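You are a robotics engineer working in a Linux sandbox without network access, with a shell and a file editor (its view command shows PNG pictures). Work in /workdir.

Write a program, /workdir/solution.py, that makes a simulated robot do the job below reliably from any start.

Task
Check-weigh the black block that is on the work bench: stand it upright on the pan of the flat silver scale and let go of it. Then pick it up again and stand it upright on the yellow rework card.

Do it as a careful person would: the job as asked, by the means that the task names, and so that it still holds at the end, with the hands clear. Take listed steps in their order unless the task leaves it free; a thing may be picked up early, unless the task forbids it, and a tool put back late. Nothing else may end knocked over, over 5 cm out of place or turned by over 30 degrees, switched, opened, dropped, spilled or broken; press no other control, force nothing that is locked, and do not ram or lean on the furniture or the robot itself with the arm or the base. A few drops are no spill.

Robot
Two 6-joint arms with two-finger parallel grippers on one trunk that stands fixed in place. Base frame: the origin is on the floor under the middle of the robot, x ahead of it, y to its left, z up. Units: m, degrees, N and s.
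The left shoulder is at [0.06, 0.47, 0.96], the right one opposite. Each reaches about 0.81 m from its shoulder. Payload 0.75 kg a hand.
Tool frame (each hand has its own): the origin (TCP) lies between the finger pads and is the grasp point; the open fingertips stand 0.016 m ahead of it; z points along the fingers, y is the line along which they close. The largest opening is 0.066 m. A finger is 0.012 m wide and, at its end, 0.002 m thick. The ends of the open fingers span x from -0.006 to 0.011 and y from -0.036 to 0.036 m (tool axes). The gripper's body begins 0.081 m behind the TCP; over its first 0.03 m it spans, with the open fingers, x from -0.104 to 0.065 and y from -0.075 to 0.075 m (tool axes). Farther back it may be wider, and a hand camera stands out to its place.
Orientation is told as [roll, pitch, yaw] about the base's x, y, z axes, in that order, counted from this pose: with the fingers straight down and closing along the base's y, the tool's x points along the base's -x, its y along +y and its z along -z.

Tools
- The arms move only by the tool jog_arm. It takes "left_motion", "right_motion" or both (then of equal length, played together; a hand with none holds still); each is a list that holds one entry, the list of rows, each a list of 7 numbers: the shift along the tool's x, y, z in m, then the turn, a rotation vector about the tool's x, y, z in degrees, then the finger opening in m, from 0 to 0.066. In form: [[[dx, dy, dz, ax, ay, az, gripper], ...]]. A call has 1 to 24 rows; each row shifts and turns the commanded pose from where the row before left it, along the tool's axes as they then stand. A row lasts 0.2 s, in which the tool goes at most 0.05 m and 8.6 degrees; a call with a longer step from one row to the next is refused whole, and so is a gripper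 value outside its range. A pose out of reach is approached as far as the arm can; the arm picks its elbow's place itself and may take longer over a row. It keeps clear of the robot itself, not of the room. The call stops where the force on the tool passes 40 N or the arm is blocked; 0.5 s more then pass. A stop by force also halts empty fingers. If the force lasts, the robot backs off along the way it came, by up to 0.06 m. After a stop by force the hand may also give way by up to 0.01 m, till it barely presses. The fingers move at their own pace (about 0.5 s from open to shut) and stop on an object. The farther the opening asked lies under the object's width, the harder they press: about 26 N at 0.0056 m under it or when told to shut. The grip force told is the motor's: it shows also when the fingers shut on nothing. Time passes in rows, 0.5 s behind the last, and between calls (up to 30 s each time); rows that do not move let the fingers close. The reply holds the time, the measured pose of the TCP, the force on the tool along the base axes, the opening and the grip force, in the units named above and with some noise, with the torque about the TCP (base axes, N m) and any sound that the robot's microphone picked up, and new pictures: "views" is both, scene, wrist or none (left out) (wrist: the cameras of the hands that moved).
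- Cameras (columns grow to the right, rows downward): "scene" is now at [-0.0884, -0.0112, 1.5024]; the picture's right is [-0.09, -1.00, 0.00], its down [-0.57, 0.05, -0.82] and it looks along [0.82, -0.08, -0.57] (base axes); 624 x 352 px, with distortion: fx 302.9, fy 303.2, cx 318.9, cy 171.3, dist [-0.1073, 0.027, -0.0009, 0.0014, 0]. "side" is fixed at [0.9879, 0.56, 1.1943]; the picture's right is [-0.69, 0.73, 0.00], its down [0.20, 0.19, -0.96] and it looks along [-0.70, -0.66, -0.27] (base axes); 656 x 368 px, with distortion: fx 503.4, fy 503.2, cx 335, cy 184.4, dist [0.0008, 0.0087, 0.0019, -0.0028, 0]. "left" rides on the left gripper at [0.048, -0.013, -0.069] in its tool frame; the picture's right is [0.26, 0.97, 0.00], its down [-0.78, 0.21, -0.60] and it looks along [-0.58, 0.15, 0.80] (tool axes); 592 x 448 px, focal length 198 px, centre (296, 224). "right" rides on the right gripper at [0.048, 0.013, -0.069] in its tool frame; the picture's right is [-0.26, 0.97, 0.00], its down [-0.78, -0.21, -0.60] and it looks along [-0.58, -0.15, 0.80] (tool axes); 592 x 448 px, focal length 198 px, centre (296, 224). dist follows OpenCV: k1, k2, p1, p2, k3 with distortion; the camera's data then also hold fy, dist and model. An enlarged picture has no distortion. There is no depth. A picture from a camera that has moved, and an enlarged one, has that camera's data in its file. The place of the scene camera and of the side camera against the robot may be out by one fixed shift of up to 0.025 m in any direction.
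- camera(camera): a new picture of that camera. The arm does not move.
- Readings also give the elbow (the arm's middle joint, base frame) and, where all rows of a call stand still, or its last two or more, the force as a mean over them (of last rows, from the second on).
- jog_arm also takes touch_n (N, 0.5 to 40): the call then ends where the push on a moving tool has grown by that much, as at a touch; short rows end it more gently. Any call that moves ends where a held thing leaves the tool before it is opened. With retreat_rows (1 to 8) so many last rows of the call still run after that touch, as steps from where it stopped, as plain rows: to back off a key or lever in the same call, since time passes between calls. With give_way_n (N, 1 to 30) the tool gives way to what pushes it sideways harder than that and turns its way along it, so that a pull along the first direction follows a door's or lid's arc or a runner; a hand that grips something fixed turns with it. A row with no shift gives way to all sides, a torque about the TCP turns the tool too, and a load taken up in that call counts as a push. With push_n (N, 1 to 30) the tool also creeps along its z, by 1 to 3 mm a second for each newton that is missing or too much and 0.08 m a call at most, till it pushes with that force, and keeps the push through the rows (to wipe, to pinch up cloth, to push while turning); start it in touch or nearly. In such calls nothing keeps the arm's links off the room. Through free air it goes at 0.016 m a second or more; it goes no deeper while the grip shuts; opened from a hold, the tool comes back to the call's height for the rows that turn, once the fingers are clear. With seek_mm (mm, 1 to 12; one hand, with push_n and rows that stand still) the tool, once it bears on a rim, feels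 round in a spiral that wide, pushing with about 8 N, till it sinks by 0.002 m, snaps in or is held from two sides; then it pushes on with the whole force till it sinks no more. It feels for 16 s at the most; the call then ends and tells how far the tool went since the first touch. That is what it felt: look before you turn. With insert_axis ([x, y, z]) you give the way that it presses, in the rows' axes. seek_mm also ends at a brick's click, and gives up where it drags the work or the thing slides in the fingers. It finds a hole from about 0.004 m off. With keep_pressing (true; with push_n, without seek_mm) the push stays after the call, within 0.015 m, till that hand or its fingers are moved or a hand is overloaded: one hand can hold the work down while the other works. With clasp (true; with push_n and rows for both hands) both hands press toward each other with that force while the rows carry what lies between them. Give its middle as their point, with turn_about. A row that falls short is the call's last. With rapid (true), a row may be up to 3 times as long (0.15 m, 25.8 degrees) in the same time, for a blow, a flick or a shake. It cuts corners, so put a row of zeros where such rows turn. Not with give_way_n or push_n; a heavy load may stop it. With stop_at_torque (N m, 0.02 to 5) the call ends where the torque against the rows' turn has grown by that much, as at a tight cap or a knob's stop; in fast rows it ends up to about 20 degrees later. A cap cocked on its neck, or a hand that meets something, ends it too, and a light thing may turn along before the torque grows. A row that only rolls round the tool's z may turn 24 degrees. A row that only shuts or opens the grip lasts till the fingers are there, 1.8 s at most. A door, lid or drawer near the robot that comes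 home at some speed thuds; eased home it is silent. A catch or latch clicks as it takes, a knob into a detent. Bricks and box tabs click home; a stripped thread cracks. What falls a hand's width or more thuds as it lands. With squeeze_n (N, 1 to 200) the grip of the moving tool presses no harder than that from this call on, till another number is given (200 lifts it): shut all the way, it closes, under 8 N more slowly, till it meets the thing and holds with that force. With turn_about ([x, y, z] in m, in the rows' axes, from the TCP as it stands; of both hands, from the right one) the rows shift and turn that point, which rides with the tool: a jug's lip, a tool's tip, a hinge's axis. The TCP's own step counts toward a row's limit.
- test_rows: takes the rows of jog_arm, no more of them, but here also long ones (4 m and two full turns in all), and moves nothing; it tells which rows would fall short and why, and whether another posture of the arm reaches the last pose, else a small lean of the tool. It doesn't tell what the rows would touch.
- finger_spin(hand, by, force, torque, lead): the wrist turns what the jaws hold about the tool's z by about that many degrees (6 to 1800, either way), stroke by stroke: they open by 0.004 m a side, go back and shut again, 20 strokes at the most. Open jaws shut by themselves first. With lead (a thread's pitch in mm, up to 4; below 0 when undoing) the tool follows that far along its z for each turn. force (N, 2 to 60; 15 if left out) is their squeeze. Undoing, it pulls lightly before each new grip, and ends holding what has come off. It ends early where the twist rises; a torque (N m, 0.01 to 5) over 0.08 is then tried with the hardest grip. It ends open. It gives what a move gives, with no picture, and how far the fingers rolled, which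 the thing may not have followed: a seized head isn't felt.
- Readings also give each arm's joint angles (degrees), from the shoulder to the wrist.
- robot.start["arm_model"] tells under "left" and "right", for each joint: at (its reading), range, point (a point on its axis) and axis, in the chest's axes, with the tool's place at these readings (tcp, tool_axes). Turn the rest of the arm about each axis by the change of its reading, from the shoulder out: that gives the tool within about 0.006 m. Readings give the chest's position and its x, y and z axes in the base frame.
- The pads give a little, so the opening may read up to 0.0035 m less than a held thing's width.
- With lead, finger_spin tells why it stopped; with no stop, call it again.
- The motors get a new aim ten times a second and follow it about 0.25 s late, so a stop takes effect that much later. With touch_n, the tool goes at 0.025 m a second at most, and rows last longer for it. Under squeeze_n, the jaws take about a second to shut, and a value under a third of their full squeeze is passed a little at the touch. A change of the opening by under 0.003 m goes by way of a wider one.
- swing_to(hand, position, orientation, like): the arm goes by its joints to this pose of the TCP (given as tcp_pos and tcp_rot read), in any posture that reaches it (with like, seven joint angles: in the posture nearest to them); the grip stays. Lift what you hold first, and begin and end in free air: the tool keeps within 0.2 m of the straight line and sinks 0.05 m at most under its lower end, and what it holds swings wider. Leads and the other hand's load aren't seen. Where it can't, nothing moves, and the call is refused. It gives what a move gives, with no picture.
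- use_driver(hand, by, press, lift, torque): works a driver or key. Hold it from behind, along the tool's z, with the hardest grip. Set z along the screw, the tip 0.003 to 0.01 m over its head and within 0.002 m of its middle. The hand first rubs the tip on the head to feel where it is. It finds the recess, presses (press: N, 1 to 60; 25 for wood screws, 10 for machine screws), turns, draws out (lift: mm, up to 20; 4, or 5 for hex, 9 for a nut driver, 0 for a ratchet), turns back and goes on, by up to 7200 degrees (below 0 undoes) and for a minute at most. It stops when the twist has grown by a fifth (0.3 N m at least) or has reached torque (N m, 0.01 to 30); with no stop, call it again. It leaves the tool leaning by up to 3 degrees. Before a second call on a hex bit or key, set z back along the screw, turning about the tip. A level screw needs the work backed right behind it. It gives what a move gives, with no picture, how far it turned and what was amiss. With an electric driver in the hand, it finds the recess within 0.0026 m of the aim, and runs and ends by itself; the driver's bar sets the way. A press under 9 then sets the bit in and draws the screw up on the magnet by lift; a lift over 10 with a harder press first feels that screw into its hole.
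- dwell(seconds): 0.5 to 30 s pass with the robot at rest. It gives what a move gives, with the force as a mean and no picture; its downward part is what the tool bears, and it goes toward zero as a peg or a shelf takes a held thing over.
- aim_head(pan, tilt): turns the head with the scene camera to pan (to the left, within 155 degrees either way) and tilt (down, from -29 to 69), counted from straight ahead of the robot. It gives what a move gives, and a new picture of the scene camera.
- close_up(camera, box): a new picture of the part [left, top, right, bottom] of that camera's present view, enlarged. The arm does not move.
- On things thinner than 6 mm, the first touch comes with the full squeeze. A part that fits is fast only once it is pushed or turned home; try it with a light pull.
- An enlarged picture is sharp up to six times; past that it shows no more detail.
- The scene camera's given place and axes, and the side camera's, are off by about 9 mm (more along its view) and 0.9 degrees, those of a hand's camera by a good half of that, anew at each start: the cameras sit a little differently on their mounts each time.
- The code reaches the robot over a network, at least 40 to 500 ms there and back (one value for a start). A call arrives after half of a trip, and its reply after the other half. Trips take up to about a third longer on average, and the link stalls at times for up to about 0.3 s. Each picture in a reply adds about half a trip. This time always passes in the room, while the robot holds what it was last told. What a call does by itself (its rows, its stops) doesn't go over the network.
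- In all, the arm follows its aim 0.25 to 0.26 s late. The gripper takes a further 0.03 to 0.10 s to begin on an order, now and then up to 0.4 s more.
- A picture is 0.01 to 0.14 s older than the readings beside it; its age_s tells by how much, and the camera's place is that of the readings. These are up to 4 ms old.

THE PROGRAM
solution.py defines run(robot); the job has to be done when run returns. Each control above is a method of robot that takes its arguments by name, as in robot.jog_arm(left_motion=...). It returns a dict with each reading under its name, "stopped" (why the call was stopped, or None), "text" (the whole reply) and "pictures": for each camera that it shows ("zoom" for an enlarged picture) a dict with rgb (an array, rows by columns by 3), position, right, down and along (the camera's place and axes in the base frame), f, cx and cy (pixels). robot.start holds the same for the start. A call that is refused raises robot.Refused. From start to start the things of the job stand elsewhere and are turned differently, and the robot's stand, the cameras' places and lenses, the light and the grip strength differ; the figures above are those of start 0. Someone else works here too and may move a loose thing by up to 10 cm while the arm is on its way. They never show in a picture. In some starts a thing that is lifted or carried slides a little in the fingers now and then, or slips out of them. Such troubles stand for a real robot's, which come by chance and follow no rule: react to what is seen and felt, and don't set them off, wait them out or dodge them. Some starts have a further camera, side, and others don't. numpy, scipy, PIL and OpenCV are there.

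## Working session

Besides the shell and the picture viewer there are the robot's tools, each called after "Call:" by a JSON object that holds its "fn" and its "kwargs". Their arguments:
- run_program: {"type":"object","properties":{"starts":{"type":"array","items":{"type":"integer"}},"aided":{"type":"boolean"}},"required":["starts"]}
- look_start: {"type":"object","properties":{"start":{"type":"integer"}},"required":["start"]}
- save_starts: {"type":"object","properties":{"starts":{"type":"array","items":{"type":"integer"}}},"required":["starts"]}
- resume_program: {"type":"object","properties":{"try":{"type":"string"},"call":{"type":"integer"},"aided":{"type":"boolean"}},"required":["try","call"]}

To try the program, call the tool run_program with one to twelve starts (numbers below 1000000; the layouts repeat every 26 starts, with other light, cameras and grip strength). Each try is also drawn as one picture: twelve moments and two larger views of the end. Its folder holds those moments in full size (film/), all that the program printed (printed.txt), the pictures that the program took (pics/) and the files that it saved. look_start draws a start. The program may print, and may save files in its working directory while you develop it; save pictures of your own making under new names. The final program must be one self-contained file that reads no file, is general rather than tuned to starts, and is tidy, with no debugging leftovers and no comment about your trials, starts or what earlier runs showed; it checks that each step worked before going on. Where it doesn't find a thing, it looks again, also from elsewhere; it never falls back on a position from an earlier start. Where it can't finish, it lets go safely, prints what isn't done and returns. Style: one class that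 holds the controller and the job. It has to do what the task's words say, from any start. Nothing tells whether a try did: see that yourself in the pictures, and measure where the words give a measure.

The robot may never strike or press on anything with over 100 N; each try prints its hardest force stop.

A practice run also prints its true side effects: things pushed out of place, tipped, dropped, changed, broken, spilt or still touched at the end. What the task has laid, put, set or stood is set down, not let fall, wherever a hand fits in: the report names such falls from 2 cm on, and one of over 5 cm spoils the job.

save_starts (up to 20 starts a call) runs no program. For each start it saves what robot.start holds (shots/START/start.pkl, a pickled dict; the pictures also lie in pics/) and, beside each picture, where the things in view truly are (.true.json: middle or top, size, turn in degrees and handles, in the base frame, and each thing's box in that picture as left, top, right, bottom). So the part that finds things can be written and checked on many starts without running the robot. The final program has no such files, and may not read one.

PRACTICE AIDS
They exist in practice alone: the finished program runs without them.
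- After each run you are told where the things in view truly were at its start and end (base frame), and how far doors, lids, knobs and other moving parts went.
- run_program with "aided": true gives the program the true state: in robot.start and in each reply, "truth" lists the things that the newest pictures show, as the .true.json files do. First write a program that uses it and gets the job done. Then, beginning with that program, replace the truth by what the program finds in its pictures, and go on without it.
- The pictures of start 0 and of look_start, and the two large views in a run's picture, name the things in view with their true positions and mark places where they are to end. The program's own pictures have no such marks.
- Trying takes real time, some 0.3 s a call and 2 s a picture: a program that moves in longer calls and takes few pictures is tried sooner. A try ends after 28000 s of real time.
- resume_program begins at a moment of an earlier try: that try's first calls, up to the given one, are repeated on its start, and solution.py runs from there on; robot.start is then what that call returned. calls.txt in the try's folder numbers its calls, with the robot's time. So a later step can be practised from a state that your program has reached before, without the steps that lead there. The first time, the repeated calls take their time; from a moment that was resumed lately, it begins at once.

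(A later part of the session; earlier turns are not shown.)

```bash
cd /workdir; cat dev/p0_head.py dev/p1_geom.py dev/p2_vision.py
```

```text
"""Check-weigh the black block on the scale, then stand it on the rework card.

Lengths are in m, angles in degrees, all in the robot's base frame. A pose is a
pair (position, rotation matrix). A thing's origin is the middle of its foot,
or of its top face if it is flat; its x runs along its longer side. A hand's
heading is the direction in which its fingers lean away from straight down.
"""
import cv2
import numpy as np
from scipy.spatial.transform import Rotation

# The bench and the things on it.
BENCH_Z = 0.85
WORK_AREA = ((0.18, 0.76), (-0.34, 0.52))
BLOCK = np.array([0.072, 0.036, 0.096])
BLOCK_ROUNDING = 0.005
CARD = np.array([0.127, 0.076])
SCALE = np.array([0.22, 0.17])
SCALE_HEIGHT = 0.018
PAN_OFFSET = 0.018
DISPLAY = ((-0.086, 0.0), (0.024, 0.060))
TARE_BUTTON = ((-0.086, -0.055), (0.018, 0.018))

# The robot.
UP = np.array([0.0, 0.0, 1.0])
FINGERS_DOWN = np.diag([-1.0, 1.0, -1.0])
SHOULDERS = {"left": np.array([0.06, 0.47, 0.96]), "right": np.array([0.06, -0.47, 0.96])}
UPPER_ARM, ELBOW_OFFSET, FOREARM, HAND_LENGTH = 0.3059, 11.2, 0.3, 0.2
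OPEN = 0.066
FINGERTIP = np.array([[0.0135, 0.0462, -0.009], [0.0091, 0.033, 0.016],
                      [-0.0012, 0.033, 0.016], [-0.0057, 0.033, -0.009]])

# How the job is done.
PARKED = {"left": np.array([0.36, 0.45, 1.11]), "right": np.array([0.36, -0.45, 1.11])}
TRAVEL_Z = 1.06
GRIP_HEIGHT = 0.045
STAND_OFFS = (0.14, 0.09, 0.045, 0.0)
CARRY_GAP = 0.02
LEG, LEG_TURN = 0.04, 18
BUTTON_BERTH = 0.07
PAN_ROOM, CARD_ROOM = (0.06, 0.07), (0.036, 0.026)
LEANS = np.arange(10, 60, 5)
HEADINGS = np.arange(-180, 180, 5)
EASY_REACH, FULL_REACH = 0.5, 0.6
EXTRA_CARRY = 1.2
MOST_CARRIES = 16


class CheckWeigher:
    """Finds the things with the head camera and grips by the hand cameras.

    The head camera and each arm disagree by some centimetres, so the fingers are
    guided by what their own camera sees, and the held block by where the head
    camera sees it against its goal.
    """

    def __init__(self, robot):
        self.robot = robot
        self.readings = dict(robot.start)
        self.head = robot.start["pictures"]["scene"]
        self.aims = {hand: self.tool(hand) for hand in SHOULDERS}
        self.openings = {hand: OPEN for hand in SHOULDERS}
        self.mounts = {}    # hand -> its camera's position and axes in the tool frame
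        self.shifts = {}    # hand -> a place as that arm reads it, less the same as the head sees it
        self.seen = {}      # thing -> its latest pose, as the head sees it
        self.held = None    # the held block's pose in the tool frame
        self.trail = []     # the poses that the held block has been carried through
        self.let_go = False  # the block was last set down on purpose, not lost
        self.weighed = False

    # ------------------------------------------------------------ geometry

    @staticmethod
    def turn(yaw):
        return Rotation.from_euler("z", yaw, degrees=True).as_matrix()

    @staticmethod
    def yaw_of(axis):
        return float(np.degrees(np.arctan2(axis[1], axis[0])))

    @staticmethod
    def wrap(angle, period=360.0):
        return (angle + period / 2) % period - period / 2

    @staticmethod
    def grid(*axes):
        return np.stack(np.meshgrid(*axes, indexing="ij"), -1).reshape(-1, len(axes))

    @staticmethod
    def lies_within(position, pose, size):
        return (np.abs((position - pose[0]) @ pose[1])[..., :2] <= np.asarray(size) / 2).all(axis=-1)

    @staticmethod
    def rounded_rectangle(size, radius, z=0.0):
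        points = []
        for corner, signs in enumerate([(1, 1), (-1, 1), (-1, -1), (1, -1)]):
            centre = (np.asarray(size) / 2 - radius) * signs
            for angle in np.radians(90 * corner + np.linspace(0, 90, 4)):
                points.append([*(centre + radius * np.array([np.cos(angle), np.sin(angle)])), z])
        return np.array(points)

    @classmethod
    def block_shape(cls):
        """The block's hull: upright edges and top edges are rounded."""
        rings = [(0.0, 0.0005)] + [(BLOCK_ROUNDING * (1 - np.cos(angle)), BLOCK[2] - BLOCK_ROUNDING * (1 - np.sin(angle)))
                                   for angle in np.radians([0, 40, 80])]
        return np.vstack([cls.rounded_rectangle(BLOCK[:2] - 2 * inset, BLOCK_ROUNDING - inset, z) for inset, z in rings])

    # ------------------------------------------------------------ pictures

    @staticmethod
    def view_of(picture):
        """A picture with its camera's axes and the channels that things are told by."""
        rgb = cv2.GaussianBlur(picture["rgb"].astype(np.float32), (0, 0), 0.8)
        grey = rgb.mean(axis=2)
        pale = rgb[grey >= np.percentile(grey, 60)]
        red, green, blue = np.moveaxis(rgb / np.median(pale, axis=0), 2, 0)
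        level = (red + green + blue) / 3 + 0.1
        yellow = (np.minimum(red, green) - blue) / level
        glare = np.clip(level - 0.95, 0, 0.5) * np.clip((rgb[..., 1] - 215) / 40, 0, 1)
        return dict(picture, axes=np.array([picture["right"], picture["down"], picture["along"]]),
                    grey=grey, pale=float(np.median(pale)),
                    yellow=np.float32(np.where((yellow < 0.5) & (blue > 0.4), np.clip(yellow, 0, 0.3) + 0.5 * glare, 0)),
                    green=np.float32((green - (red + blue) / 2) / level))

    @staticmethod
    def without_dark(view):
        """The view with the arms and the block masked, for things that they may hide in part."""
        dark = cv2.morphologyEx(np.uint8(view["grey"] < 0.45 * view["pale"]), cv2.MORPH_OPEN, np.ones((5, 5)))
        return dict(view, hidden=cv2.dilate(dark, np.ones((7, 7))) > 0)

    @staticmethod
    def project(view, points):
        local = (np.asarray(points) - view["position"]) @ view["axes"].T
        return local[..., :2] / np.maximum(local[..., 2:], 0.005) * view["f"] + [view["cx"], view["cy"]]

    @staticmethod
    def on_level(view, ray, z):
        """Where a ray from the camera meets the height z."""
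        return view["position"] + ray * (z - view["position"][2]) / ray[2]

    @staticmethod
    def sample(image, pixels):
        """The image's values at these pixels, NaN outside of it."""
        pixels = np.float32(pixels)
        return cv2.remap(image, pixels[..., 0], pixels[..., 1], cv2.INTER_LINEAR,
                         borderMode=cv2.BORDER_CONSTANT, borderValue=np.nan)

    @classmethod
    def outline(cls, view, parts, pose, spacing=4.0):
        """Points along the silhouettes of convex parts; their outward normals and spacing in the picture."""
        points, normals, spacings = [], [], []
        for part in parts:
            placed = pose[0] + part @ pose[1].T
            pixels = cls.project(view, placed)
            ring = cv2.convexHull(np.float32(pixels), returnPoints=False)[:, 0]
            start, end = ring, np.roll(ring, -1)
            edges = pixels[end] - pixels[start]
            lengths = np.linalg.norm(edges, axis=1) + 1e-9
            ends = np.cumsum(lengths)
            step = max(spacing, ends[-1] / 200)
            along = np.arange(step / 2, ends[-1], step)
            i = np.searchsorted(ends, along)
            back = ((ends[i] - along) / lengths[i])[:, None]
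            points.append(placed[start[i]] * back + placed[end[i]] * (1 - back))
            normals.append(edges[i, ::-1] * [1, -1] / lengths[i, None])
            spacings.append(np.full(len(i), step))
        return np.vstack(points), np.vstack(normals), np.concatenate(spacings)

    @staticmethod
    def contrast(view, channel, inner, outer):
        """How plain a step from inside a thing to outside is, from 0 to 1."""
        if channel == "yellow":
            return np.clip((outer - inner) / 0.12, 0, 1)
        if channel == "edge":
            return np.clip(np.abs(outer - inner) / (0.2 * view["pale"]), 0, 1)
        dark = np.clip(2.5 - inner / (0.3 * view["pale"]), 0, 1)
        return dark * np.clip(2 * (outer - inner) / (outer + inner + 0.1 * view["pale"]), 0, 1)

    @classmethod
    def channel_image(cls, view, channel):
        image = -view["yellow"] if channel == "yellow" else view["grey"]
        return np.where(view["hidden"], np.float32(np.nan), image) if "hidden" in view else image

    @classmethod
    def scan(cls, view, parts, pose, shifts, blur):
        """The shifted pose whose silhouette best frames something dark, to within blur, and its score.

        The score is the length of outline, in pixels, that has dark inside and light outside,
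        less the length that has light inside or no edge at all.
        """
        image = cls.channel_image(view, "dark")
        points, normals, lengths = cls.outline(view, parts, pose, spacing=6.0)
        gaps = np.maximum(blur * view["f"] / np.maximum((points - view["position"]) @ view["axes"][2], 0.02), 3.0)
        pixels, offsets = cls.project(view, points + shifts[:, None]), gaps[:, None] * normals
        inner, outer = cls.sample(image, pixels - offsets), cls.sample(image, pixels + offsets)
        light, blank = np.clip(5 * inner / view["pale"] - 2.8, 0, 1), np.abs(outer - inner) < 0.025 * view["pale"]
        scores = np.nan_to_num(cls.contrast(view, "dark", inner, outer) - np.maximum(light, 0.6 * blank)) @ lengths
        best = int(np.argmax(scores))
        return (pose[0] + shifts[best], pose[1]), float(scores[best])

    @classmethod
    def best_fit(cls, view, shape, starts, slack, reaches):
        """Fit from several starts; the first one wins unless another explains more of the picture."""
        fits = [cls.fit(view, "dark", shape, pose, slack, reaches) for pose in starts]
        scores = np.array([cls.scan(view, shape, pose, np.zeros((1, 3)), 0.0)[1] for pose, _ in fits])
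        scores[0] += 0.04 * abs(scores[0])
        cls.dbg = scores.round()  # DEV
        return fits[int(np.argmax(scores))]

    @classmethod
    def nearest_edges(cls, view, channel, pixels, normals, reach):
        """For each outline point: the distance to the plainest edge along its normal, and its contrast."""
        steps = np.arange(-reach - 2.0, reach + 2.1, 0.5)
        profile = cls.sample(cls.channel_image(view, channel), pixels[:, None] + normals[:, None] * steps[:, None])
        seen = np.isfinite(profile[:, np.abs(steps) <= 3]).all(axis=1)
        plain = np.nan_to_num(cls.contrast(view, channel, profile[:, :-8], profile[:, 8:]))
        slope = np.nan_to_num(profile[:, 6:-2] - profile[:, 2:-6])
        slope = np.abs(slope) if channel == "edge" else np.maximum(slope, 0)
        steps = steps[4:-4]
        best = np.argmax(plain * np.sqrt(slope) * np.exp(-0.5 * (steps / reach) ** 2), axis=1)
        peak = slope ** 3 * (np.abs(steps - steps[best, None]) <= 1.5) + 1e-12
        offsets = (peak * steps).sum(axis=1) / peak.sum(axis=1)
        return offsets, plain[np.arange(len(best)), best] * seen, seen

    @classmethod
    def fit(cls, view, channel, parts, pose, slack, reaches=(10, 8, 6, 4, 3, 3)):
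        """Move a pose till the silhouette lies on the picture's edges.

        slack holds how far it may be off: three shifts and three turns. Returns
        the pose and the share of the visible outline that lies on an edge.
        """
        slack = np.concatenate([slack[:3], np.radians(slack[3:])])
        (position, rotation), moved, share = pose, np.zeros(6), 0.0
        for reach in reaches:
            points, normals, _ = cls.outline(view, parts, (position, rotation))
            pixels = cls.project(view, points)
            offsets, plain, seen = cls.nearest_edges(view, channel, pixels, normals, reach)
            if seen.sum() < 12:
                return pose, 0.0
            share = float(((plain > 0.25) & (np.abs(offsets) < 1.5)).sum() / seen.sum())
            nudges = [np.broadcast_to(axis, points.shape) for axis in np.eye(3)]
            nudges += [np.cross(axis, points - position) for axis in np.eye(3)]
            slopes = np.column_stack([((cls.project(view, points + 1e-5 * nudge) - pixels) * normals).sum(axis=1)
                                      for nudge in nudges]) / 1e-5
            step = np.zeros(6)
            for _ in range(6):
                weights = 0.3 * plain / (1 + ((offsets - slopes @ step) / (0.35 * reach)) ** 2) ** 2
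                step = np.linalg.solve(slopes.T * weights @ slopes + np.diag(slack ** -2),
                                       slopes.T * weights @ offsets - moved / slack ** 2)
            moved += step
            position, rotation = position + step[:3], Rotation.from_rotvec(step[3:]).as_matrix() @ rotation
        return (position, rotation), share

    @classmethod
    def top_view(cls, view, image, z, area, cell):
        """The picture as seen from straight above: rows run along x, columns along y."""
        xs, ys = (np.arange(*span, cell) for span in area)
        points = cls.grid(xs, ys, [z]).reshape(len(xs), len(ys), 3)
        return cls.sample(image, cls.project(view, points)), points

    @classmethod
    def stencil(cls, yaw, cell, centre, size, radius=0.001):
        """A top-view mask of a rounded rectangle on a thing that is turned by yaw."""
        half = int(0.16 / cell)
        corners = (cls.rounded_rectangle(size, radius) + [*centre, 0]) @ cls.turn(yaw).T
        mask = np.zeros((2 * half + 1, 2 * half + 1), np.uint8)
        cv2.fillPoly(mask, [np.int32((corners[:, 1::-1] / cell + half) * 16)], 255, cv2.LINE_AA, 4)
        return np.float32(mask) / 255

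    @staticmethod
    def mean_under(image, mask):
        return cv2.filter2D(image, -1, mask / np.abs(mask).sum(), borderType=cv2.BORDER_CONSTANT)

    @classmethod
    def best_match(cls, points, yaws, score_map):
        """The pose at the highest of the top-view scores over all yaws."""
        best = (-np.inf, None)
        for yaw in yaws:
            scores = score_map(yaw)
            at = np.unravel_index(np.argmax(scores), scores.shape)
            if scores[at] > best[0]:
                best = (float(scores[at]), (points[at], cls.turn(yaw)))
        return best

    @classmethod
    def levelled(cls, view, pose, z):
        """A fitted pose, slid along the line of sight to its known height."""
        return cls.on_level(view, pose[0] - view["position"], z), pose[1]

    @classmethod
    def find_card(cls, view, area, scale):
        """The card is told by its yellow or, where glare bleaches that, by its brightness."""
        cell, view = 0.003, cls.without_dark(view)
        top, points = cls.top_view(view, -cls.channel_image(view, "yellow"), BENCH_Z, area, cell)
        yellow = np.nan_to_num(top) * ~cls.lies_within(points, cls.levelled(view, scale, BENCH_Z), SCALE + 0.01)
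        visible = np.float32(np.isfinite(top))

        def score_map(yaw):
            face = cls.stencil(yaw, cell, (0, 0), CARD)
            border = cls.stencil(yaw, cell, (0, 0), CARD + 0.03) - face
            inside = cls.mean_under(yellow, face) / (cls.mean_under(visible, face) + 0.1)
            return inside - 1.5 * cls.mean_under(yellow, border)

        score, pose = cls.best_match(points, range(0, 180, 5), score_map)
        pose, share = cls.fit(view, "yellow", [cls.rounded_rectangle(CARD, 0.0)], pose,
                              [0.03, 0.03, 0.02, 0.5, 0.5, 10])
        cls.dbg = (score, share, pose[0][2] - BENCH_Z)  # DEV
        return cls.levelled(view, pose, BENCH_Z) if score > 0.01 and share > 0.6 else None

    @classmethod
    def find_scale(cls, view, area):
        """The scale is told by its rim, its green display and its dark button together."""
        cell, z = 0.0025, BENCH_Z + SCALE_HEIGHT
        grey, points = cls.top_view(view, view["grey"] / view["pale"], z, area, cell)
        lit = np.float32(np.nan_to_num(grey) > 0.35)
        grey = np.nan_to_num(grey, nan=1.0)
        green = np.clip(np.nan_to_num(cls.top_view(view, view["green"], z, area, cell)[0]) / 0.05, -1, 1) * lit
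        across = [cv2.Sobel(grey, -1, dy, dx) / 8 for dx, dy in ((1, 0), (0, 1))]
        clear = cv2.erode(lit, np.ones((5, 5)))

        def score_map(yaw):
            cos, sin = np.cos(np.radians(yaw)), np.sin(np.radians(yaw))
            lengthwise = np.abs(across[0] * cos + across[1] * sin)
            crosswise = np.abs(across[1] * cos - across[0] * sin)
            ridge = cv2.GaussianBlur(np.tanh((lengthwise - crosswise) / 0.02) * clear, (0, 0), 1.2)
            ends, sides = (cls.stencil(yaw, cell, (0, 0), SCALE + grow + 0.005)
                           - cls.stencil(yaw, cell, (0, 0), SCALE + grow * [1, 1] + shrink)
                           for grow, shrink in ((np.array([0, -0.04]), [-0.005, 0.005]),
                                                (np.array([-0.04, 0]), [0.005, -0.005])))
            score = cls.mean_under(ridge, ends - sides) + 0.03 * cos
            for image, (centre, size), weight in ((green, DISPLAY, 0.25), (1 - np.minimum(grey, 1.3), TARE_BUTTON, 0.3)):
                mark = cls.stencil(yaw, cell, centre, size, 0.006)
                border = cls.stencil(yaw, cell, centre, np.add(size, 0.016), 0.006) - mark
                score += weight * (cls.mean_under(image, mark) - cls.mean_under(image, border))
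            return score

        score, pose = cls.best_match(points, range(0, 360, 5), score_map)
        pose, share = cls.fit(cls.without_dark(view), "edge", [cls.rounded_rectangle(SCALE, 0.018)], pose,
                              [0.03, 0.03, 0.02, 0.5, 0.5, 10], reaches=(6, 5, 4, 3, 3))
        cls.dbg = (score, share, pose[0][2] - z)  # DEV
        return cls.levelled(view, pose, z) if score > 0.3 and share > 0.3 else None

    @classmethod
    def find_block(cls, view, area):
        """The block's pose, standing or lying, from the dark spots of its size."""
        middle = np.array([np.mean(area[0]), np.mean(area[1]), BENCH_Z])
        size = view["f"] * BLOCK[1] / np.linalg.norm(middle - view["position"])
        dark = np.float32(view["grey"] < 0.4 * view["pale"])
        spots = cv2.GaussianBlur(dark, (0, 0), 0.5 * size) - cv2.GaussianBlur(dark, (0, 0), 1.5 * size)
        peaks = np.argwhere((spots == cv2.dilate(spots, np.ones((15, 15)))) & (spots > 0.25))
        shifts = cls.grid(np.arange(-0.016, 0.017, 0.004), np.arange(-0.016, 0.017, 0.004), [0.0])
        shape, best = [cls.block_shape()], (0.0, None)
        for row, column in sorted(peaks, key=lambda at: -spots[tuple(at)])[:5]:
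            ray = np.array([column - view["cx"], row - view["cy"], view["f"]]) @ view["axes"]
            for lie, height, odds in (((0, 0), BLOCK[2], 1.0), ((0, 90), BLOCK[0], 0.7), ((90, 0), BLOCK[1], 0.85)):
                centre = cls.on_level(view, ray, BENCH_Z + height / 2)
                if not all(low <= value <= high for value, (low, high) in zip(centre, area)):
                    continue
                turns = [Rotation.from_euler("xyz", [*lie, yaw], degrees=True).as_matrix() for yaw in range(0, 180, 10)]
                trials = [cls.scan(view, shape, (centre - rotation[:, 2] * BLOCK[2] / 2, rotation), shifts, 0.004)
                          for rotation in turns]
                for pose, _ in sorted(trials, key=lambda trial: -trial[1])[:3]:
                    pose, share = cls.fit(view, "dark", shape, pose, [0.03, 0.03, 0.015, 0.5, 0.5, 15])
                    if share > 0.6 and share * odds > best[0]:
                        best = (share * odds, pose)
        cls.dbg = best[0]  # DEV
        return best[1]
```

```bash
cd /workdir; cat dev/p3_look.py dev/p4_move.py
```

```text
    # ------------------------------------------------------------ looking

    def face(self, pan=8, tilt=47):
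        self.head = self.call("aim_head", pan=pan, tilt=tilt)["pictures"]["scene"]

    def look_at(self, area):
        """An enlarged head picture of this part of the bench, or None if it is out of view."""
        head = self.head
        local = (self.grid(*area, [BENCH_Z]) - head["position"]) @ np.array([head["right"], head["down"], head["along"]]).T
        lens = np.array([[head["f"], 0, head["cx"]], [0, head.get("fy", head["f"]), head["cy"]], [0, 0, 1]])
        pixels = cv2.projectPoints(local, np.zeros(3), np.zeros(3), lens,
                                   np.array(head.get("dist", np.zeros(5)), float))[0][:, 0]
        low, high = np.clip([pixels.min(axis=0), pixels.max(axis=0)], 0, head["rgb"].shape[1::-1])
        if (high - low).min() < 20:
            return None
        return self.view_of(self.call("close_up", camera="scene", box=[int(v) for v in (*low, *high)])["pictures"]["zoom"])

    @staticmethod
    def around(position, radius):
        return tuple((value - radius, value + radius) for value in position[:2])

    def find(self, thing, view, area):
        if thing == "card":
            return self.find_card(view, area, self.seen["scale"])
        return self.find_scale(view, area) if thing == "scale" else self.find_block(view, area)

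    def search(self, thing, area):
        view = self.look_at(area)
        return view and self.find(thing, view, area)

    def locate(self, thing):
        """Look for a thing where it last was, else all over the bench, and measure it from close up."""
        (near, far), (right, left) = WORK_AREA
        tiles = [(xs, (y - 0.24, y + 0.24)) for xs in ((near + 0.14, far + 0.04), (near - 0.04, far - 0.2))
                 for y in np.linspace(right + 0.2, left - 0.2, 3)]
        pose = self.seen.pop(thing, None)
        if pose:
            pose = self.search(thing, self.around(pose[0], 0.16))
        for pan in (None, 25, -10):
            if pose:
                break
            if pan is not None:
                self.face(pan)
            for area in [WORK_AREA] + tiles:
                glimpse = self.search(thing, area)
                pose = glimpse and self.search(thing, self.around(glimpse[0], 0.16))
                if pose:
                    break
            if pan is not None:
                self.face()
                pose = pose and self.search(thing, self.around(pose[0], 0.16))
        if not pose:
            raise LookupError(f"the {thing} isn't in sight")
        if thing == "block" and self.is_standing(pose):
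            pose = self.levelled(self.head, pose, BENCH_Z)
            on_scale = self.levelled(self.head, pose, BENCH_Z + SCALE_HEIGHT)
            if self.lies_within(on_scale[0], self.seen["scale"], SCALE):
                pose = on_scale
        self.seen[thing] = pose
        self.note("locate", thing=thing, pose=pose, dbg=self.dbg)  # DEV
        return pose

    @staticmethod
    def is_standing(block):
        return block[1][2, 2] > 0.9

    def goal(self, name):
        """The pose of the pan or of the card, and the patch there in which the block's middle may stand."""
        if name == "card":
            return self.seen["card"], CARD_ROOM
        position, rotation = self.seen["scale"]
        return (position + PAN_OFFSET * rotation[:, 0], rotation), PAN_ROOM

    def bare_spots(self):
        """Places between the arms where the bench is clear enough to stand the block."""
        area, cell = ((0.2, 0.68), (-0.34, 0.36)), 0.004
        view = self.look_at(area)
        grey, points = self.top_view(view, view["grey"] / view["pale"], BENCH_Z, area, cell)
        grey = np.nan_to_num(grey)
        rough = cv2.morphologyEx(grey, cv2.MORPH_GRADIENT, np.ones((3, 3)))
        taken = (grey < 0.5) | (cv2.medianBlur(rough, 3) > 0.2)
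        foot, rotation = self.seen["block"]
        behind = np.array([self.on_level(view, corner - view["position"], BENCH_Z)
                           for corner in foot + self.block_shape() @ rotation.T])
        outline = cv2.convexHull(np.int32((behind - points[0, 0])[:, 1::-1] / cell))
        taken &= cv2.dilate(cv2.fillPoly(np.zeros(taken.shape, np.uint8), [outline], 1), np.ones((7, 7))) == 0
        for thing, size in (("scale", SCALE), ("card", CARD)):
            taken |= self.lies_within(points, self.seen[thing], size + 0.02)
        room = cv2.distanceTransform(np.pad(np.uint8(~taken), 1), cv2.DIST_L2, 5)[1:-1, 1:-1] * cell
        points, room = points[::5, ::5].reshape(-1, 3), room[::5, ::5].ravel()
        self.note("bare", taken=taken, grey=grey)  # DEV
        return points[room > 0.06], room[room > 0.06]

    def calibrate(self, hand):
        """Find where a hand's camera sits, from its own fingertips against the bench."""
        fingers, span = [FINGERTIP, FINGERTIP * [1, -1, 1]], np.arange(-0.014, 0.015, 0.002)
        for inward in (0.0, 0.1, 0.2):
            if inward:
                self.move(hand, (PARKED[hand] + [0.03, -inward * np.sign(PARKED[hand][1]), 0], FINGERS_DOWN))
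            view = self.view_of(self.call("camera", camera=hand)["pictures"][hand])
            pose, _ = self.scan(view, fingers, self.tool(hand), self.grid(span, span, span), 0.0012)
            (position, rotation), share = self.fit(view, "dark", fingers, pose, [0.01] * 3 + [0.5] * 3, (6, 5, 4, 3, 3))
            self.note("calibrate", hand=hand, share=share, d=(position - self.tool(hand)[0]) @ rotation)  # DEV
            if share > 0.55:
                self.mounts[hand] = ((view["position"] - position) @ rotation, view["axes"] @ rotation)
                return
        raise RuntimeError(f"the {hand} camera doesn't show its fingertips")

    def hand_view(self, hand):
        """A hand camera's picture in the tool frame, with the fingers masked."""
        view = self.view_of(self.call("camera", camera=hand)["pictures"][hand])
        view["position"], view["axes"] = self.mounts[hand]
        finger = FINGERTIP + [0, (self.width(hand) - OPEN) / 2, 0]
        finger[[0, 3]] += 1.6 * (finger[[0, 3]] - finger[[1, 2]])
        hidden = np.zeros(view["grey"].shape, np.uint8)
        for side in (1, -1):
            cv2.fillPoly(hidden, [np.int32(self.project(view, finger * [1, side, 1]))], 1)
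        view["hidden"] = cv2.dilate(hidden, np.ones((7, 7))) > 0
        return view

    def block_by_hand(self, hand, expected, radius, turn_slack):
        """The block's pose as this arm reads it, near where it is expected."""
        view, shape, span = self.hand_view(hand), [self.block_shape()], np.arange(-radius, radius + 1e-4, 0.004)
        position, rotation = self.tool(hand)
        view.update(position=position + rotation @ view["position"], axes=view["axes"] @ rotation.T)
        heights = [-0.015, 0, 0.015] if radius > 0.02 else [0.0]
        rough, _ = self.scan(view, shape, expected, self.grid(span, span, heights), 0.004)
        fine, _ = self.scan(view, shape, rough, self.grid(*[np.arange(-0.004, 0.005, 0.002)] * 3), 0.0015)
        pose, share = self.best_fit(view, shape, [expected, rough, fine], [0.02, 0.02, 0.012] + [turn_slack] * 3,
                                    (14, 12, 10, 8, 6, 4, 3, 3))
        self.note("by_hand", hand=hand, share=share, pose=pose, expected=expected, tool=self.tool(hand), view=view)  # DEV
        if share < 0.5:
            raise RuntimeError(f"the block isn't where the {hand} hand expects it")
        return pose

    @classmethod
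    def block_in_fingers(cls, view, before):
        """The held block's pose in the tool frame; it can only slide and turn in the plane of the pads."""
        shape, slack, reaches = [cls.block_shape()], [0.006, 0.002, 0.006, 1, 3, 1], (10, 8, 6, 4, 3, 3)
        shifts = cls.grid(np.arange(-0.016, 0.017, 0.002), [-0.001, 0.001], np.arange(-0.003, 0.004, 0.002))
        turns = Rotation.from_euler("y", np.arange(-16, 17, 4)[:, None], degrees=True).as_matrix()
        starts = [before]
        for slide in np.arange(-0.008, 0.05, 0.008):
            position = before[0] - slide * before[1][:, 2]
            starts.append(max((cls.scan(view, shape, (turn @ position, turn @ before[1]), shifts @ before[1].T, 0.0015)
                               for turn in turns), key=lambda trial: trial[1])[0])
        return cls.best_fit(view, shape, starts, slack, reaches)[0]

    def check_grip(self, hand):
        """Look how the block sits in the fingers now."""
        if not self.holds_block(hand):
            raise RuntimeError(f"the block has slipped out of the {hand} hand")
        view = self.hand_view(hand)
        before = self.held  # DEV
        position, rotation = self.block_in_fingers(view, self.held)
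        lean = np.arctan2(rotation[0, 2], -rotation[2, 2])
        pose = (position * [1, 0, 1], self.hand_rotation(0, -np.degrees(lean)).T)
        if np.linalg.norm(pose[0] - self.held[0]) > 0.005 or np.linalg.norm(pose[1] - self.held[1]) > 0.09:
            self.held = pose
        self.note("in_hand", hand=hand, pose=(position, rotation), before=before, changed=self.held is pose, dbg=self.dbg, view=view, tool=self.tool(hand))  # DEV

    def held_block(self, hand):
        """The held block's pose, as the head would see it."""
        position, rotation = self.tool(hand)
        return position + rotation @ self.held[0] - self.shifts[hand], rotation @ self.held[1]

    def sight_held_block(self, hand, view):
        """Tie the arm's readings to where the head sees the foot of the held block."""
        expected, span = self.held_block(hand), np.arange(-0.03, 0.031, 0.003)
        foot = [np.vstack([self.rounded_rectangle(BLOCK[:2], BLOCK_ROUNDING, z) for z in (0.0, 0.035)])]
        pose, _ = self.scan(view, foot, expected, self.grid(span, span, [0.0]), 0.003)
        pose, share = self.fit(view, "dark", foot, pose, [0.02, 0.02, 0.01, 2, 2, 5])
        self.note("held", hand=hand, share=share, pose=self.levelled(view, pose, expected[0][2]), expected=expected[0], view=view, raw=pose)  # DEV
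        if share > 0.35:
            self.shifts[hand] = self.shifts[hand] + expected[0] - self.levelled(view, pose, expected[0][2])[0]

    def check_in_place(self, thing):
        """Make sure that the scale or the card, as far as the arm leaves it in view, is where it was."""
        channel, shape = (("yellow", self.rounded_rectangle(CARD, 0.0)) if thing == "card"
                          else ("edge", self.rounded_rectangle(SCALE, 0.018)))
        before, area = self.seen[thing], self.around(self.seen[thing][0], 0.16)
        view = self.look_at(area)
        masked = self.without_dark(view)
        slack, reaches = [0.005, 0.005, 0.01, 0.5, 0.5, 2], (6, 4, 3, 3)
        share = self.fit(masked, channel, [shape], before, slack, reaches)[1]
        found = self.find(thing, view, area) if share < 0.6 else None
        self.note("stays", thing=thing, share=share, pose=found or before, was=before, found=found is not None, dbg=self.dbg)  # DEV
        if found and np.linalg.norm(found[0] - before[0]) > 0.015:
            if self.fit(masked, channel, [shape], found, slack, reaches)[1] > share + 0.15:
                self.seen[thing] = found
                raise RuntimeError(f"the {thing} has been moved")
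        return view
    # ------------------------------------------------------------ moving

    def call(self, name, **arguments):
        reply = getattr(self.robot, name)(**arguments)
        self.readings.update(reply)
        self.record(name, arguments, reply)  # DEV
        return reply

    def tool(self, hand):
        turn = Rotation.from_euler("xyz", self.readings[f"{hand}_tcp_rot"], degrees=True).as_matrix()
        return np.array(self.readings[f"{hand}_tcp_pos"], float), turn @ FINGERS_DOWN

    def width(self, hand):
        return self.readings[f"{hand}_grip_width"]

    def holds_block(self, hand):
        return self.openings[hand] == 0 and self.width(hand) > BLOCK[1] - 0.008

    @staticmethod
    def hand_rotation(heading, lean):
        heading, lean = np.broadcast_arrays(heading, lean)
        turns = Rotation.from_euler("ZY", np.column_stack([heading.ravel(), -lean.ravel()]), degrees=True)
        return turns.as_matrix().reshape(heading.shape + (3, 3)) @ FINGERS_DOWN

    def move(self, hand, *poses, pace=0.04):
        """Lead the commanded pose straight through these poses, easing in and out of each leg."""
        rows = []
        for position, rotation in poses:
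            start, turned = self.aims[hand]
            turn = Rotation.from_matrix(turned.T @ rotation).as_rotvec(degrees=True)
            count = int(np.ceil(max(np.linalg.norm(position - start) / pace, np.linalg.norm(turn) / 8, 0.01) * 1.3))
            shares = np.minimum(np.minimum(np.arange(count), np.arange(count)[::-1]) + 1.0, max(count / 8, 1))
            for share in shares / shares.sum():
                rows.append([float(v) for v in (*(share * (position - start) @ turned), *(share * turn), self.openings[hand])])
                turned = turned @ Rotation.from_rotvec(share * turn, degrees=True).as_matrix()
            self.aims[hand] = (np.array(position), rotation)
        for first in range(0, len(rows), 24):
            stopped = self.call("jog_arm", **{f"{hand}_motion": [rows[first:first + 24]]})["stopped"]
            if stopped:
                self.aims[hand] = self.tool(hand)
                raise RuntimeError(f"the {hand} arm was stopped ({stopped})")

    def set_fingers(self, hand, opening):
        self.openings[hand] = opening
        self.move(hand, self.aims[hand], self.aims[hand])

    def nudge(self, hand, pose, pace=0.012):
        """Move by what is missing to this pose, which carries the soft arm's sag along."""
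        (position, rotation), (aim, aimed) = self.tool(hand), self.aims[hand]
        aim = pose[0] + np.clip(aim - position, -0.04, 0.04)
        if self.stretch(hand, aim, pose[1]) > max(FULL_REACH, self.stretch(hand, *self.aims[hand])):
            raise RuntimeError(f"the {hand} arm can't reach that far")
        lag = np.clip(Rotation.from_matrix(aimed @ rotation.T).as_rotvec(degrees=True), -4, 4)
        self.move(hand, (aim, Rotation.from_rotvec(lag, degrees=True).as_matrix() @ pose[1]), pace=pace)

    def heading_of(self, rotation):
        return self.yaw_of(rotation[:, 1]) - 90

    def turn_between(self, hand, position, first, second):
        """The turn from one heading to another, going round by the side that faces away from the shoulder."""
        outward = self.yaw_of(position - SHOULDERS[hand])
        return self.wrap(second - outward) - self.wrap(first - outward)

    def travel(self, hand, pose):
        """Take the empty hand to a pose, above everything that stands on the bench."""
        (start, turned), (end, rotation) = self.aims[hand], pose
        high_start, high_end = (np.array([*p[:2], max(p[2], TRAVEL_Z)]) for p in (start, end))
        middle = (high_start + high_end) / 2
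        half = self.turn(self.turn_between(hand, middle, self.heading_of(turned), self.heading_of(rotation)) / 2)
        halfway = Rotation.from_matrix([half @ turned, half.T @ rotation]).mean().as_matrix()
        self.move(hand, (high_start, turned), (middle, halfway), (high_end, rotation), pose)

    def withdraw(self, hand):
        """Draw the fingers up and back off the block, keeping it midway between them."""
        position, rotation = self.tool(hand)
        away = (UP - rotation[:, 2]) / np.linalg.norm(UP - rotation[:, 2])
        for distance in (0.02, 0.045, 0.075, 0.11):
            self.nudge(hand, (position + distance * away, rotation))

    def park(self, hand):
        """Take the open hand out of the head's view; the swing makes its commanded pose exactly known."""
        self.openings[hand] = OPEN
        self.travel(hand, (PARKED[hand], FINGERS_DOWN))
        try:
            self.call("swing_to", hand=hand, position=PARKED[hand].tolist(), orientation=[0, 0, 0],
                      like=[4, -10, 0, 92, 0, 98, 4])
        except self.robot.Refused:
            self.aims[hand] = self.tool(hand)
```

```bash
cd /workdir; cat dev/p5_plan.py dev/p6_job.py dev/p7_dev.py dev/p8_run.py dev/build.py
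```

```text
    # ------------------------------------------------------------ planning

    @staticmethod
    def stretch(hand, position, rotation):
        """The distance from the shoulder to the wrist."""
        return np.linalg.norm(position - HAND_LENGTH * rotation[..., 2] - SHOULDERS[hand], axis=-1)

    @classmethod
    def strain(cls, hand, position, rotation):
        """How awkward a pose is for the arm; infinite near its limits or with its wrist straight."""
        wrist = position - HAND_LENGTH * rotation[..., 2] - SHOULDERS[hand]
        stretch, level = np.linalg.norm(wrist, axis=-1), np.hypot(wrist[..., 0], wrist[..., 1])
        at_shoulder, at_wrist = (np.arccos(np.clip((a ** 2 + stretch ** 2 - b ** 2) / (2 * a * stretch), -1, 1))
                                 for a, b in ((UPPER_ARM, FOREARM), (FOREARM, UPPER_ARM)))
        rise = np.arctan2(wrist[..., 2], level)
        shoulder = 90 - np.degrees(rise + at_shoulder) - ELBOW_OFFSET
        outward, slope = wrist * [1, 1, 0] / level[..., None], (rise - at_wrist)[..., None]
        forearm, under = outward * np.cos(slope) + UP * np.sin(slope), outward * np.sin(slope) - UP * np.cos(slope)
        x, y, z = (rotation[..., axis] for axis in range(3))
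        bend = np.degrees(np.arccos(np.clip(np.vecdot(forearm, z), -1, 1)))
        twist = np.degrees(np.arctan2(np.vecdot(np.cross(UP, outward), z), np.vecdot(under, z)))
        roll = np.degrees(np.arctan2(np.vecdot(forearm, y), -np.vecdot(forearm, x)))
        possible = ((stretch < FULL_REACH - 0.01) & (level > 0.15) & (shoulder < 68) & (bend > 10) & (bend < 118)
                    & (np.abs(twist) < 110) & (np.abs(roll) < 160))
        strain = (np.maximum(stretch - EASY_REACH, 0) / 0.04) ** 3 + (np.maximum(30 - bend, 0) / 20) ** 2 + (twist / 90) ** 2
        return np.where(possible, strain, np.inf)

    def grip_costs(self, hand, feet, headings):
        """The cost of holding the block at these places, by place, heading and lean."""
        shift = self.shifts.get(hand, next(iter(self.shifts.values()), np.zeros(3)))
        grips = (np.atleast_2d(feet) + shift + GRIP_HEIGHT * UP)[:, None, None]
        headings = np.asarray(headings)[:, None]
        rotation = self.hand_rotation(headings, LEANS)
        away = grips - STAND_OFFS[0] * rotation[..., 2]
        above = away + np.maximum(TRAVEL_Z - away[..., 2:], 0) * UP
        strain = sum(weight * self.strain(hand, position, rotation) for position, weight in
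                     ((grips, 0.4), (grips + 0.05 * UP, 0.4), (away, 0.1), (above, 0.1)))
        backward = (np.maximum(np.abs(self.wrap(headings)) - 85, 0) / 25) ** 2
        return strain + backward + ((LEANS - 30) / 35) ** 2

    def plan(self, name):
        """The next carry toward a goal: straight there, or to a bare spot where a better grip is to be had.

        Returns the hand, its lean, its headings at both ends, and the bare spot or None.
        """
        (foot, rotation), ((goal, goal_rotation), _) = self.seen["block"], self.goal(name)
        grips = self.yaw_of(rotation[:, 0]) + np.array([0, 180])
        askew = np.abs(self.wrap(HEADINGS - self.yaw_of(goal_rotation[:, 0]), 180))[:, None]
        askew = 1.5 * np.minimum(askew / 45, 1) ** 2 * (name == "card")
        picks = {hand: self.grip_costs(hand, foot, grips)[0] for hand in SHOULDERS}
        places = {hand: self.grip_costs(hand, goal, HEADINGS)[0] + askew for hand in SHOULDERS}
        options = []
        for hand in SHOULDERS:
            costs = picks[hand][:, None] + places[hand]
            grip, heading, lean = np.unravel_index(np.argmin(costs), costs.shape)
            options.append((costs.min(), (hand, LEANS[lean], grips[grip], HEADINGS[heading], None)))
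        if min(cost for cost, _ in options) > EXTRA_CARRY:
            spots, room = self.bare_spots()
            rests = {hand: self.grip_costs(hand, spots, HEADINGS) for hand in SHOULDERS}
            onward = np.min([(rests[hand] + places[hand].min(axis=0)).min(axis=2) for hand in SHOULDERS], axis=0)
            onward = np.minimum(onward, np.roll(onward, len(HEADINGS) // 2, axis=1))
            onward += (EXTRA_CARRY + (np.maximum(0.1 - room, 0) / 0.04) ** 2 + 2 * np.linalg.norm(spots - foot, axis=1))[:, None]
            for hand in SHOULDERS if len(spots) else ():
                costs = picks[hand][:, None, None] + rests[hand] + onward[..., None]
                grip, spot, heading, lean = np.unravel_index(np.argmin(costs), costs.shape)
                options.append((costs.min(), (hand, LEANS[lean], grips[grip], HEADINGS[heading], spots[spot])))
        cost, carry = min(options, key=lambda option: option[0])
        self.note("plan", name=name, cost=cost, carry=carry)  # DEV
        if not np.isfinite(cost):
            raise LookupError(f"no arm can bring the block to the {name}")
        return carry

    def route(self, hand, goal, heading):
        """Poses for the held block, a short leg apart, just clear of what is under it and round the tare button."""
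        (start, rotation), scale = self.held_block(hand), self.seen["scale"]
        turn = self.turn_between(hand, (start + goal) / 2, self.heading_of(self.tool(hand)[1]), heading)
        corners = np.array([start, goal]) * [1, 1, 0]
        button = (scale[0] + scale[1][:, :2] @ TARE_BUTTON[0]) * [1, 1, 0]
        length = np.linalg.norm(corners[1] - corners[0]) + 1e-9
        ahead = (corners[1] - corners[0]) / length
        aside = np.cross(UP, ahead)
        if 0 < (button - corners[0]) @ ahead < length and abs((button - corners[0]) @ aside) < BUTTON_BERTH:
            def cost(corner):
                pose = self.holding_pose(corner + goal * UP, self.turn(turn / 2) @ rotation, hand)
                return np.linalg.norm(corners - corner, axis=1).sum() + 10 * max(self.stretch(hand, *pose) - 0.55, 0)

            corners = np.insert(corners, 1, min((button + side * BUTTON_BERTH * aside for side in (1, -1)), key=cost), axis=0)
        marks = np.cumsum([0, *np.linalg.norm(np.diff(corners, axis=0), axis=1)])
        shares = np.linspace(0, 1, 2 + int(max(marks[-1] / LEG, abs(turn) / LEG_TURN)))
        feet = np.column_stack([np.interp(shares * marks[-1], marks, values) for values in corners.T])
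        near_scale = self.lies_within(feet, scale, SCALE + 2 * (LEG + 0.05))
        feet[:, 2] = BENCH_Z + SCALE_HEIGHT * near_scale + CARRY_GAP
        return [(foot, self.turn(share * turn) @ rotation) for foot, share in zip(feet, shares)]

    def footing(self, foot):
        """The height at which the block could stand safely at this place, or None."""
        if self.lies_within(foot, *self.goal("pan")):
            return BENCH_Z + SCALE_HEIGHT
        too_early = not self.weighed and self.lies_within(foot, self.seen["card"], CARD + 0.08)
        return None if too_early or self.lies_within(foot, self.seen["scale"], SCALE + 0.11) else BENCH_Z

    # ------------------------------------------------------------ the job

    def pick(self, hand, lean, heading):
        """Close in along the fingers, looking at each step, and grip the block across its thickness."""
        if hand not in self.mounts:
            self.calibrate(hand)
        foot = self.seen["block"][0]
        block = (foot + self.shifts.get(hand, np.zeros(3)), self.turn(heading))
        in_block = self.hand_rotation(0, lean)

        def grip(stand_off):
            rotation = block[1] @ in_block
            return block[0] + GRIP_HEIGHT * block[1][:, 2] - stand_off * rotation[:, 2], rotation

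        self.travel(hand, grip(STAND_OFFS[0]))
        block = self.block_by_hand(hand, block, 0.064, 4.0)
        for stand_off in STAND_OFFS[1:]:
            for _ in range(5):
                self.nudge(hand, grip(stand_off))
                block = self.block_by_hand(hand, block, 0.012, 3.0 if stand_off > 0.05 else 0.7)
                miss = np.abs((grip(stand_off)[0] - self.tool(hand)[0]) @ block[1])
                if miss[1] < (0.004 if stand_off else 0.003) and miss.max() < (0.012 if stand_off else 0.006):
                    break
            if miss[1] > 0.008 or miss.max() > 0.02:
                raise RuntimeError(f"the {hand} hand can't be lined up with the block")
        self.shifts[hand] = block[0] - foot
        self.let_go = False
        self.set_fingers(hand, 0.0)
        if not self.holds_block(hand):
            raise RuntimeError(f"the {hand} hand has missed the block")
        position, rotation = self.tool(hand)
        self.held = ((block[0] - position) @ rotation * [1, 0, 1], in_block.T)
        self.note("gripped", hand=hand, held=self.held)  # DEV

    def holding_pose(self, foot, rotation, hand):
        """The tool's pose that puts the held block's foot at a place that the head sees."""
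        rotation = rotation @ self.held[1].T
        return foot + self.shifts[hand] - rotation @ self.held[0], rotation

    def needs_new_grip(self, hand):
        """Whether the block has slid far in the fingers and could be stood down where it is."""
        along, _, height = -self.held[0] @ self.held[1]
        return (height > BLOCK[2] - 0.03 or abs(along) > 0.02) and bool(self.footing(self.held_block(hand)[0]))

    def bring(self, hand, pose, tolerance=0.02):
        """Move the held block to a pose, looking after each try whether it has slid."""
        for _ in range(5):
            self.nudge(hand, self.holding_pose(*pose, hand))
            self.check_grip(hand)
            miss = self.held_block(hand)[0] - pose[0]
            if self.needs_new_grip(hand) or (np.hypot(*miss[:2]) < tolerance and -0.007 < miss[2] < 0.012):
                return

    def carry(self, hand, name, heading, spot):
        """Take the gripped block to its goal, or to a bare spot, and stand it there."""
        def advance(pose, tolerance):
            self.bring(hand, pose, tolerance)
            if self.needs_new_grip(hand):
                raise RuntimeError(f"the block has slid in the {hand} hand")

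        foot = self.goal(name)[0][0] if spot is None else spot
        self.trail = [self.held_block(hand)]
        self.check_in_place("scale")
        for pose in self.route(hand, foot, heading):
            advance(pose, 0.02)
            self.trail.append(pose)
        rotation = self.trail[-1][1]
        for _ in range(3 if spot is None else 0):
            advance((foot + 0.015 * UP, rotation), 0.005)
            self.sight_held_block(hand, self.check_in_place("card" if name == "card" else "scale"))
            if np.hypot(*(self.held_block(hand)[0] - foot)[:2]) < 0.007:
                break
        self.set_down(hand, (foot, rotation))

    def set_down(self, hand, block):
        """Go down in short steps till the block stands, so that the arm stalls or feels it, and let go."""
        position = self.holding_pose(*block, hand)[0]
        aim, aimed = self.aims[hand]
        stalled, least = 0, np.inf
        for _ in range(30):
            before = self.tool(hand)[0]
            correction = np.clip(position - before, -0.004, 0.004) * [0.6, 0.6, 0] * (before[2] > position[2] + 0.004)
            aim = aim + correction - 0.005 * UP
            self.move(hand, (aim, aimed), pace=0.005)
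            height, push = self.tool(hand)[0][2], self.readings[f"{hand}_ft_force"][2]
            stalled = stalled + 1 if before[2] - height < 0.0015 and height > aim[2] + 0.004 else 0
            least = min(least, max(push, 4.0))
            self.note("lower", dz=height - position[2], lag=height - aim[2], stalled=stalled, f=self.readings[f"{hand}_ft_force"])  # DEV
            if (stalled >= (2 if height < position[2] + 0.008 else 4) or push > min(least + 12, 26)
                    or height < position[2] - 0.025):
                break
        self.move(hand, (aim + 0.006 * UP, aimed), pace=0.005)
        self.let_go = self.holds_block(hand)
        self.set_fingers(hand, OPEN)
        self.seen["block"] = block
        self.note("released")  # DEV

    def put_by(self, hand):
        """Stand the held block down, going back along its trail as far as is needed for a safe footing."""
        while self.trail and not self.footing(self.held_block(hand)[0]):
            self.bring(hand, self.trail.pop())
        foot, rotation = self.held_block(hand)
        self.set_down(hand, (np.array([*foot[:2], self.footing(foot) or foot[2]]), rotation))

    def clear(self, hand):
        """Whatever has happened: leave the block standing if it is still held, and take the hand away."""
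        for step in (self.put_by, self.put_by, self.withdraw, self.park):
            try:
                if step != self.put_by or self.holds_block(hand):
                    step(hand)
            except RuntimeError as trouble:
                print(trouble)
                self.note("trouble", text=str(trouble))  # DEV
        self.held = None

    def stands_on(self, name):
        block, (pose, room) = self.seen["block"], self.goal(name)
        return self.is_standing(block) and bool(self.lies_within(block[0], pose, room))

    def work(self):
        for hand in SHOULDERS:
            self.park(hand)
        self.face()
        for _ in range(MOST_CARRIES):
            for thing in ("scale", "block", "card"):
                self.locate(thing)
            if self.let_go and self.weighed and self.stands_on("card"):
                return
            self.weighed |= self.let_go and self.stands_on("pan")
            name = "card" if self.weighed else "pan"
            if not self.is_standing(self.seen["block"]):
                raise LookupError("the block lies")
            hand, lean, grip_heading, heading, spot = self.plan(name)
            try:
                self.pick(hand, lean, grip_heading)
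                self.carry(hand, name, heading, spot)
            except RuntimeError as trouble:
                print(trouble)
                self.note("trouble", text=str(trouble))  # DEV
            self.clear(hand)
        raise RuntimeError("too many tries have failed")

    def run(self):
        try:
            self.work()
        except (RuntimeError, LookupError) as trouble:
            print("Not done:", trouble)

    log = []  # DEV
    dbg = None  # DEV

    def record(self, name, arguments, reply):  # DEV
        self.log.append((name, arguments, reply))  # DEV

    def note(self, kind, **data):  # DEV
        if "view" in data: data["view"] = {k: v for k, v in data["view"].items() if k in ("position", "axes", "f", "cx", "cy")}  # DEV
        self.log.append(("note:" + kind, data, {"aims": dict(self.aims), "time": self.readings["time"]}))  # DEV


def run(robot):
    CheckWeigher.log = [("start", {}, robot.start)]  # DEV
    import pickle  # DEV
    try: return CheckWeigher(robot).run()  # DEV
    finally: pickle.dump(CheckWeigher.log, open("log.pkl", "wb"))  # DEV
    CheckWeigher(robot).run()
import sys,glob,re
s=''.join(open(f).read() for f in sorted(glob.glob('/workdir/dev/p[0-9]_*.py')))
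if 'final' in sys.argv:
    s=''.join(l for l in s.splitlines(True) if not l.rstrip().endswith('# DEV'))
    s=re.sub(r'\n{4,}','\n\n\n',s)
compile(s,'solution.py','exec')
open('/workdir/solution.py','w').write(s)
print(len(s.splitlines()),'lines')
```

```bash
cd /workdir; python3 dev/build.py; cat dev/an.py; cat dev/ti.py
```

```text
916 lines
import pickle,sys,glob,numpy as np
from scipy.spatial.transform import Rotation as Rot
np.set_printoptions(precision=1,suppress=True)
def load(d):
    L=pickle.load(open(d+'/log.pkl','rb')); return L
def tr(r):
    t=r.get('truth') or []
    return t['things'] if isinstance(t,dict) else t
def yaw(R): return np.degrees(np.arctan2(R[1,0],R[0,0]))
def show(d,verbose):
    L=load(d); T={}; k=0; print('==',d)
    for n,a,r in L:
        if not n.startswith('note'):
            if n!='start': k+=1
            for x in tr(r): T[x['name']]=x
            if r.get('stopped'): print(k,'STOP',r['stopped'])
            if verbose>1 and n in('jog_arm','swing_to'):
                h='left' if ('left_motion' in a or a.get('hand')=='left') else 'right'
                print(k,n,h,len(a[h+'_motion'][0]) if n=='jog_arm' else '',r[h+'_tcp_pos'],r[h+'_tcp_rot'],r[h+'_grip_width'],r[h+'_ft_force'],[l for l in r['text'].splitlines() if 'sound' in l or 'heard' in l])
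            continue
        n=n[5:]; b=T.get('black block'); B=f"B {b['centre']} {b['yaw']} t{b['tilt']}" if b else ''
        if n=='locate':
            if verbose: print(k,n,a['thing'],(a['pose'][0]).round(3).tolist(),'%.0f'%yaw(a['pose'][1]),'up %.2f'%a['pose'][1][2,2],np.round(a['dbg'],2).tolist())
        elif n=='by_hand':
            p,R=a['pose']; t,Rt=a['tool']; g=p+.045*R[:,2]
            if verbose: print(k,n,'sh %.2f'%a['share'],'grip in tool',(g-t)@Rt*1000,'jump',(p-a['expected'][0])@R*1000,np.degrees(Rot.from_matrix(a['expected'][1].T@R).as_rotvec()),B)
        elif n=='held':
            if verbose: print(k,n,'sh %.2f'%a['share'],'corr',(a['pose'][0]-a['expected'])*1000,'rawdz %.0f'%((a['raw'][0][2]-a['expected'][2])*1000),B)
        elif n=='in_hand':
            p,R=a['pose']; g=-p@R*1000; rot=np.degrees(Rot.from_matrix(a['before'][1].T@R).as_rotvec())
            if verbose or a['changed']: print(k,n,'CHG' if a['changed'] else '',np.round(a['dbg'],2).tolist(),'tcp in block',g,'rot',rot,'tool',a['tool'][0].round(3).tolist(),B,'foot %.0f'%(b['foot_top_z'][0]*1000-850) if b else '')
        elif n=='stays':
            if verbose: print(k,n,a['thing'],'sh %.2f'%a['share'],(a['pose'][0]-a['was'][0])*1000,a.get('found'))
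        elif n=='lower':
            if verbose: print(k,n,'dz %.1f lag %.1f'%(a['dz']*1000,a['lag']*1000),a['stalled'],a['f'])
        elif n=='bare': pass
        elif n=='calibrate':
            if verbose: print(k,n,a['hand'],'%.2f'%a['share'],a['d']*1000)
        elif n=='gripped': print(k,n,a['hand'],a['held'][0]*1000,B)
        else: print(k,n,{x:(np.round(y,3).tolist() if isinstance(y,(np.ndarray,float)) else y) for x,y in a.items() if x!='carry'},[(np.round(c,2).tolist() if not isinstance(c,str) and c is not None else c) for c in a['carry']] if 'carry' in a else '',B)
if __name__=='__main__':
    v=int(sys.argv[1])
    for d in sys.argv[2:]: show(d,v)
# replay hand-camera fits with the current code
import sys,time,numpy as np,cv2
sys.path.insert(0,'/workdir'); sys.path.insert(0,'/workdir/dev')
from an import *
from solution import *
from multiprocessing import Pool
C=CheckWeigher
class Fake:
    def __init__(s,start): s.start=start
    def camera(s,camera): return s.reply
def one(d):
    L=load(d); f=Fake(L[0][2]); c=C(f); T={}; k=0; out=[d]; row=[]; ap=[]
    for i,(n,a,r) in enumerate(L):
        if not n.startswith('note'):
            c.readings.update(r); k+=n!='start'
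            for x in tr(r): T[x['name']]=x
        if n=='camera': f.reply=r; cam=a['camera']
        if n=='note:calibrate': c.calibrate(cam); ap.append('cal %.2f'%C.log[-1][1]['share'])
        if n=='note:by_hand':
            dist=np.linalg.norm(a['expected'][0]+[0,0,.045]-a['tool'][0]); first=not any(m[0]=='note:by_hand' for m in L[i-4:i])
            try: c.block_by_hand(cam,a['expected'],0.064 if first else 0.012,4 if first else 3 if dist>0.06 else .7)
            except RuntimeError: pass
            e=C.log[-1][1]; j=np.linalg.norm(e['pose'][0]-a['pose'][0])
            if e['share']<0.7 or j>0.003: ap.append(f"{k}: {a['share']:.2f}->{e['share']:.2f} d{dist*1000:.0f} j{np.linalg.norm(e['pose'][0]-a['expected'][0])*1000:.0f}")
        if n=='note:gripped':
            c.held=a['held']; z0=c.tool(a['hand'])[0][2]-T['black block']['centre'][2]; h0=(-c.held[0]@c.held[1])[2]; row.append('\n  |')
        if n=='note:in_hand':
            c.openings[cam]=0; c.check_grip(cam); h=(-c.held[0]@c.held[1])[2]
            t=(c.tool(cam)[0][2]-T['black block']['centre'][2]-z0)*1000; m=(h-h0)*1000
            if abs(m-t)>8:
                e=C.log[-1][1]; v=e['view']; im=np.uint8(255*(f.reply['pictures'][cam]['rgb'][...,::-1]/255.)**0.6).copy()
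                for q in C.project(v,C.outline(v,[C.block_shape()],e['pose'],8)[0]): cv2.circle(im,tuple(int(x) for x in q),1,(0,255,0),-1)
                cv2.putText(im,str(e['dbg']),(5,20),0,0.5,(0,0,255),1); cv2.imwrite(f'dev/o_{d[5:]}_{k}.png',im)
            row.append(f"{m:.0f}/{t:.0f}"+(f"!{k}" if abs(m-t)>8 else ''))
    return ' '.join(out+['\n ']+[x+';' for x in ap]+row)
if __name__=='__main__':
    with Pool(4) as p:
        for o in p.imap(one,sys.argv[1:]): print(o)
```

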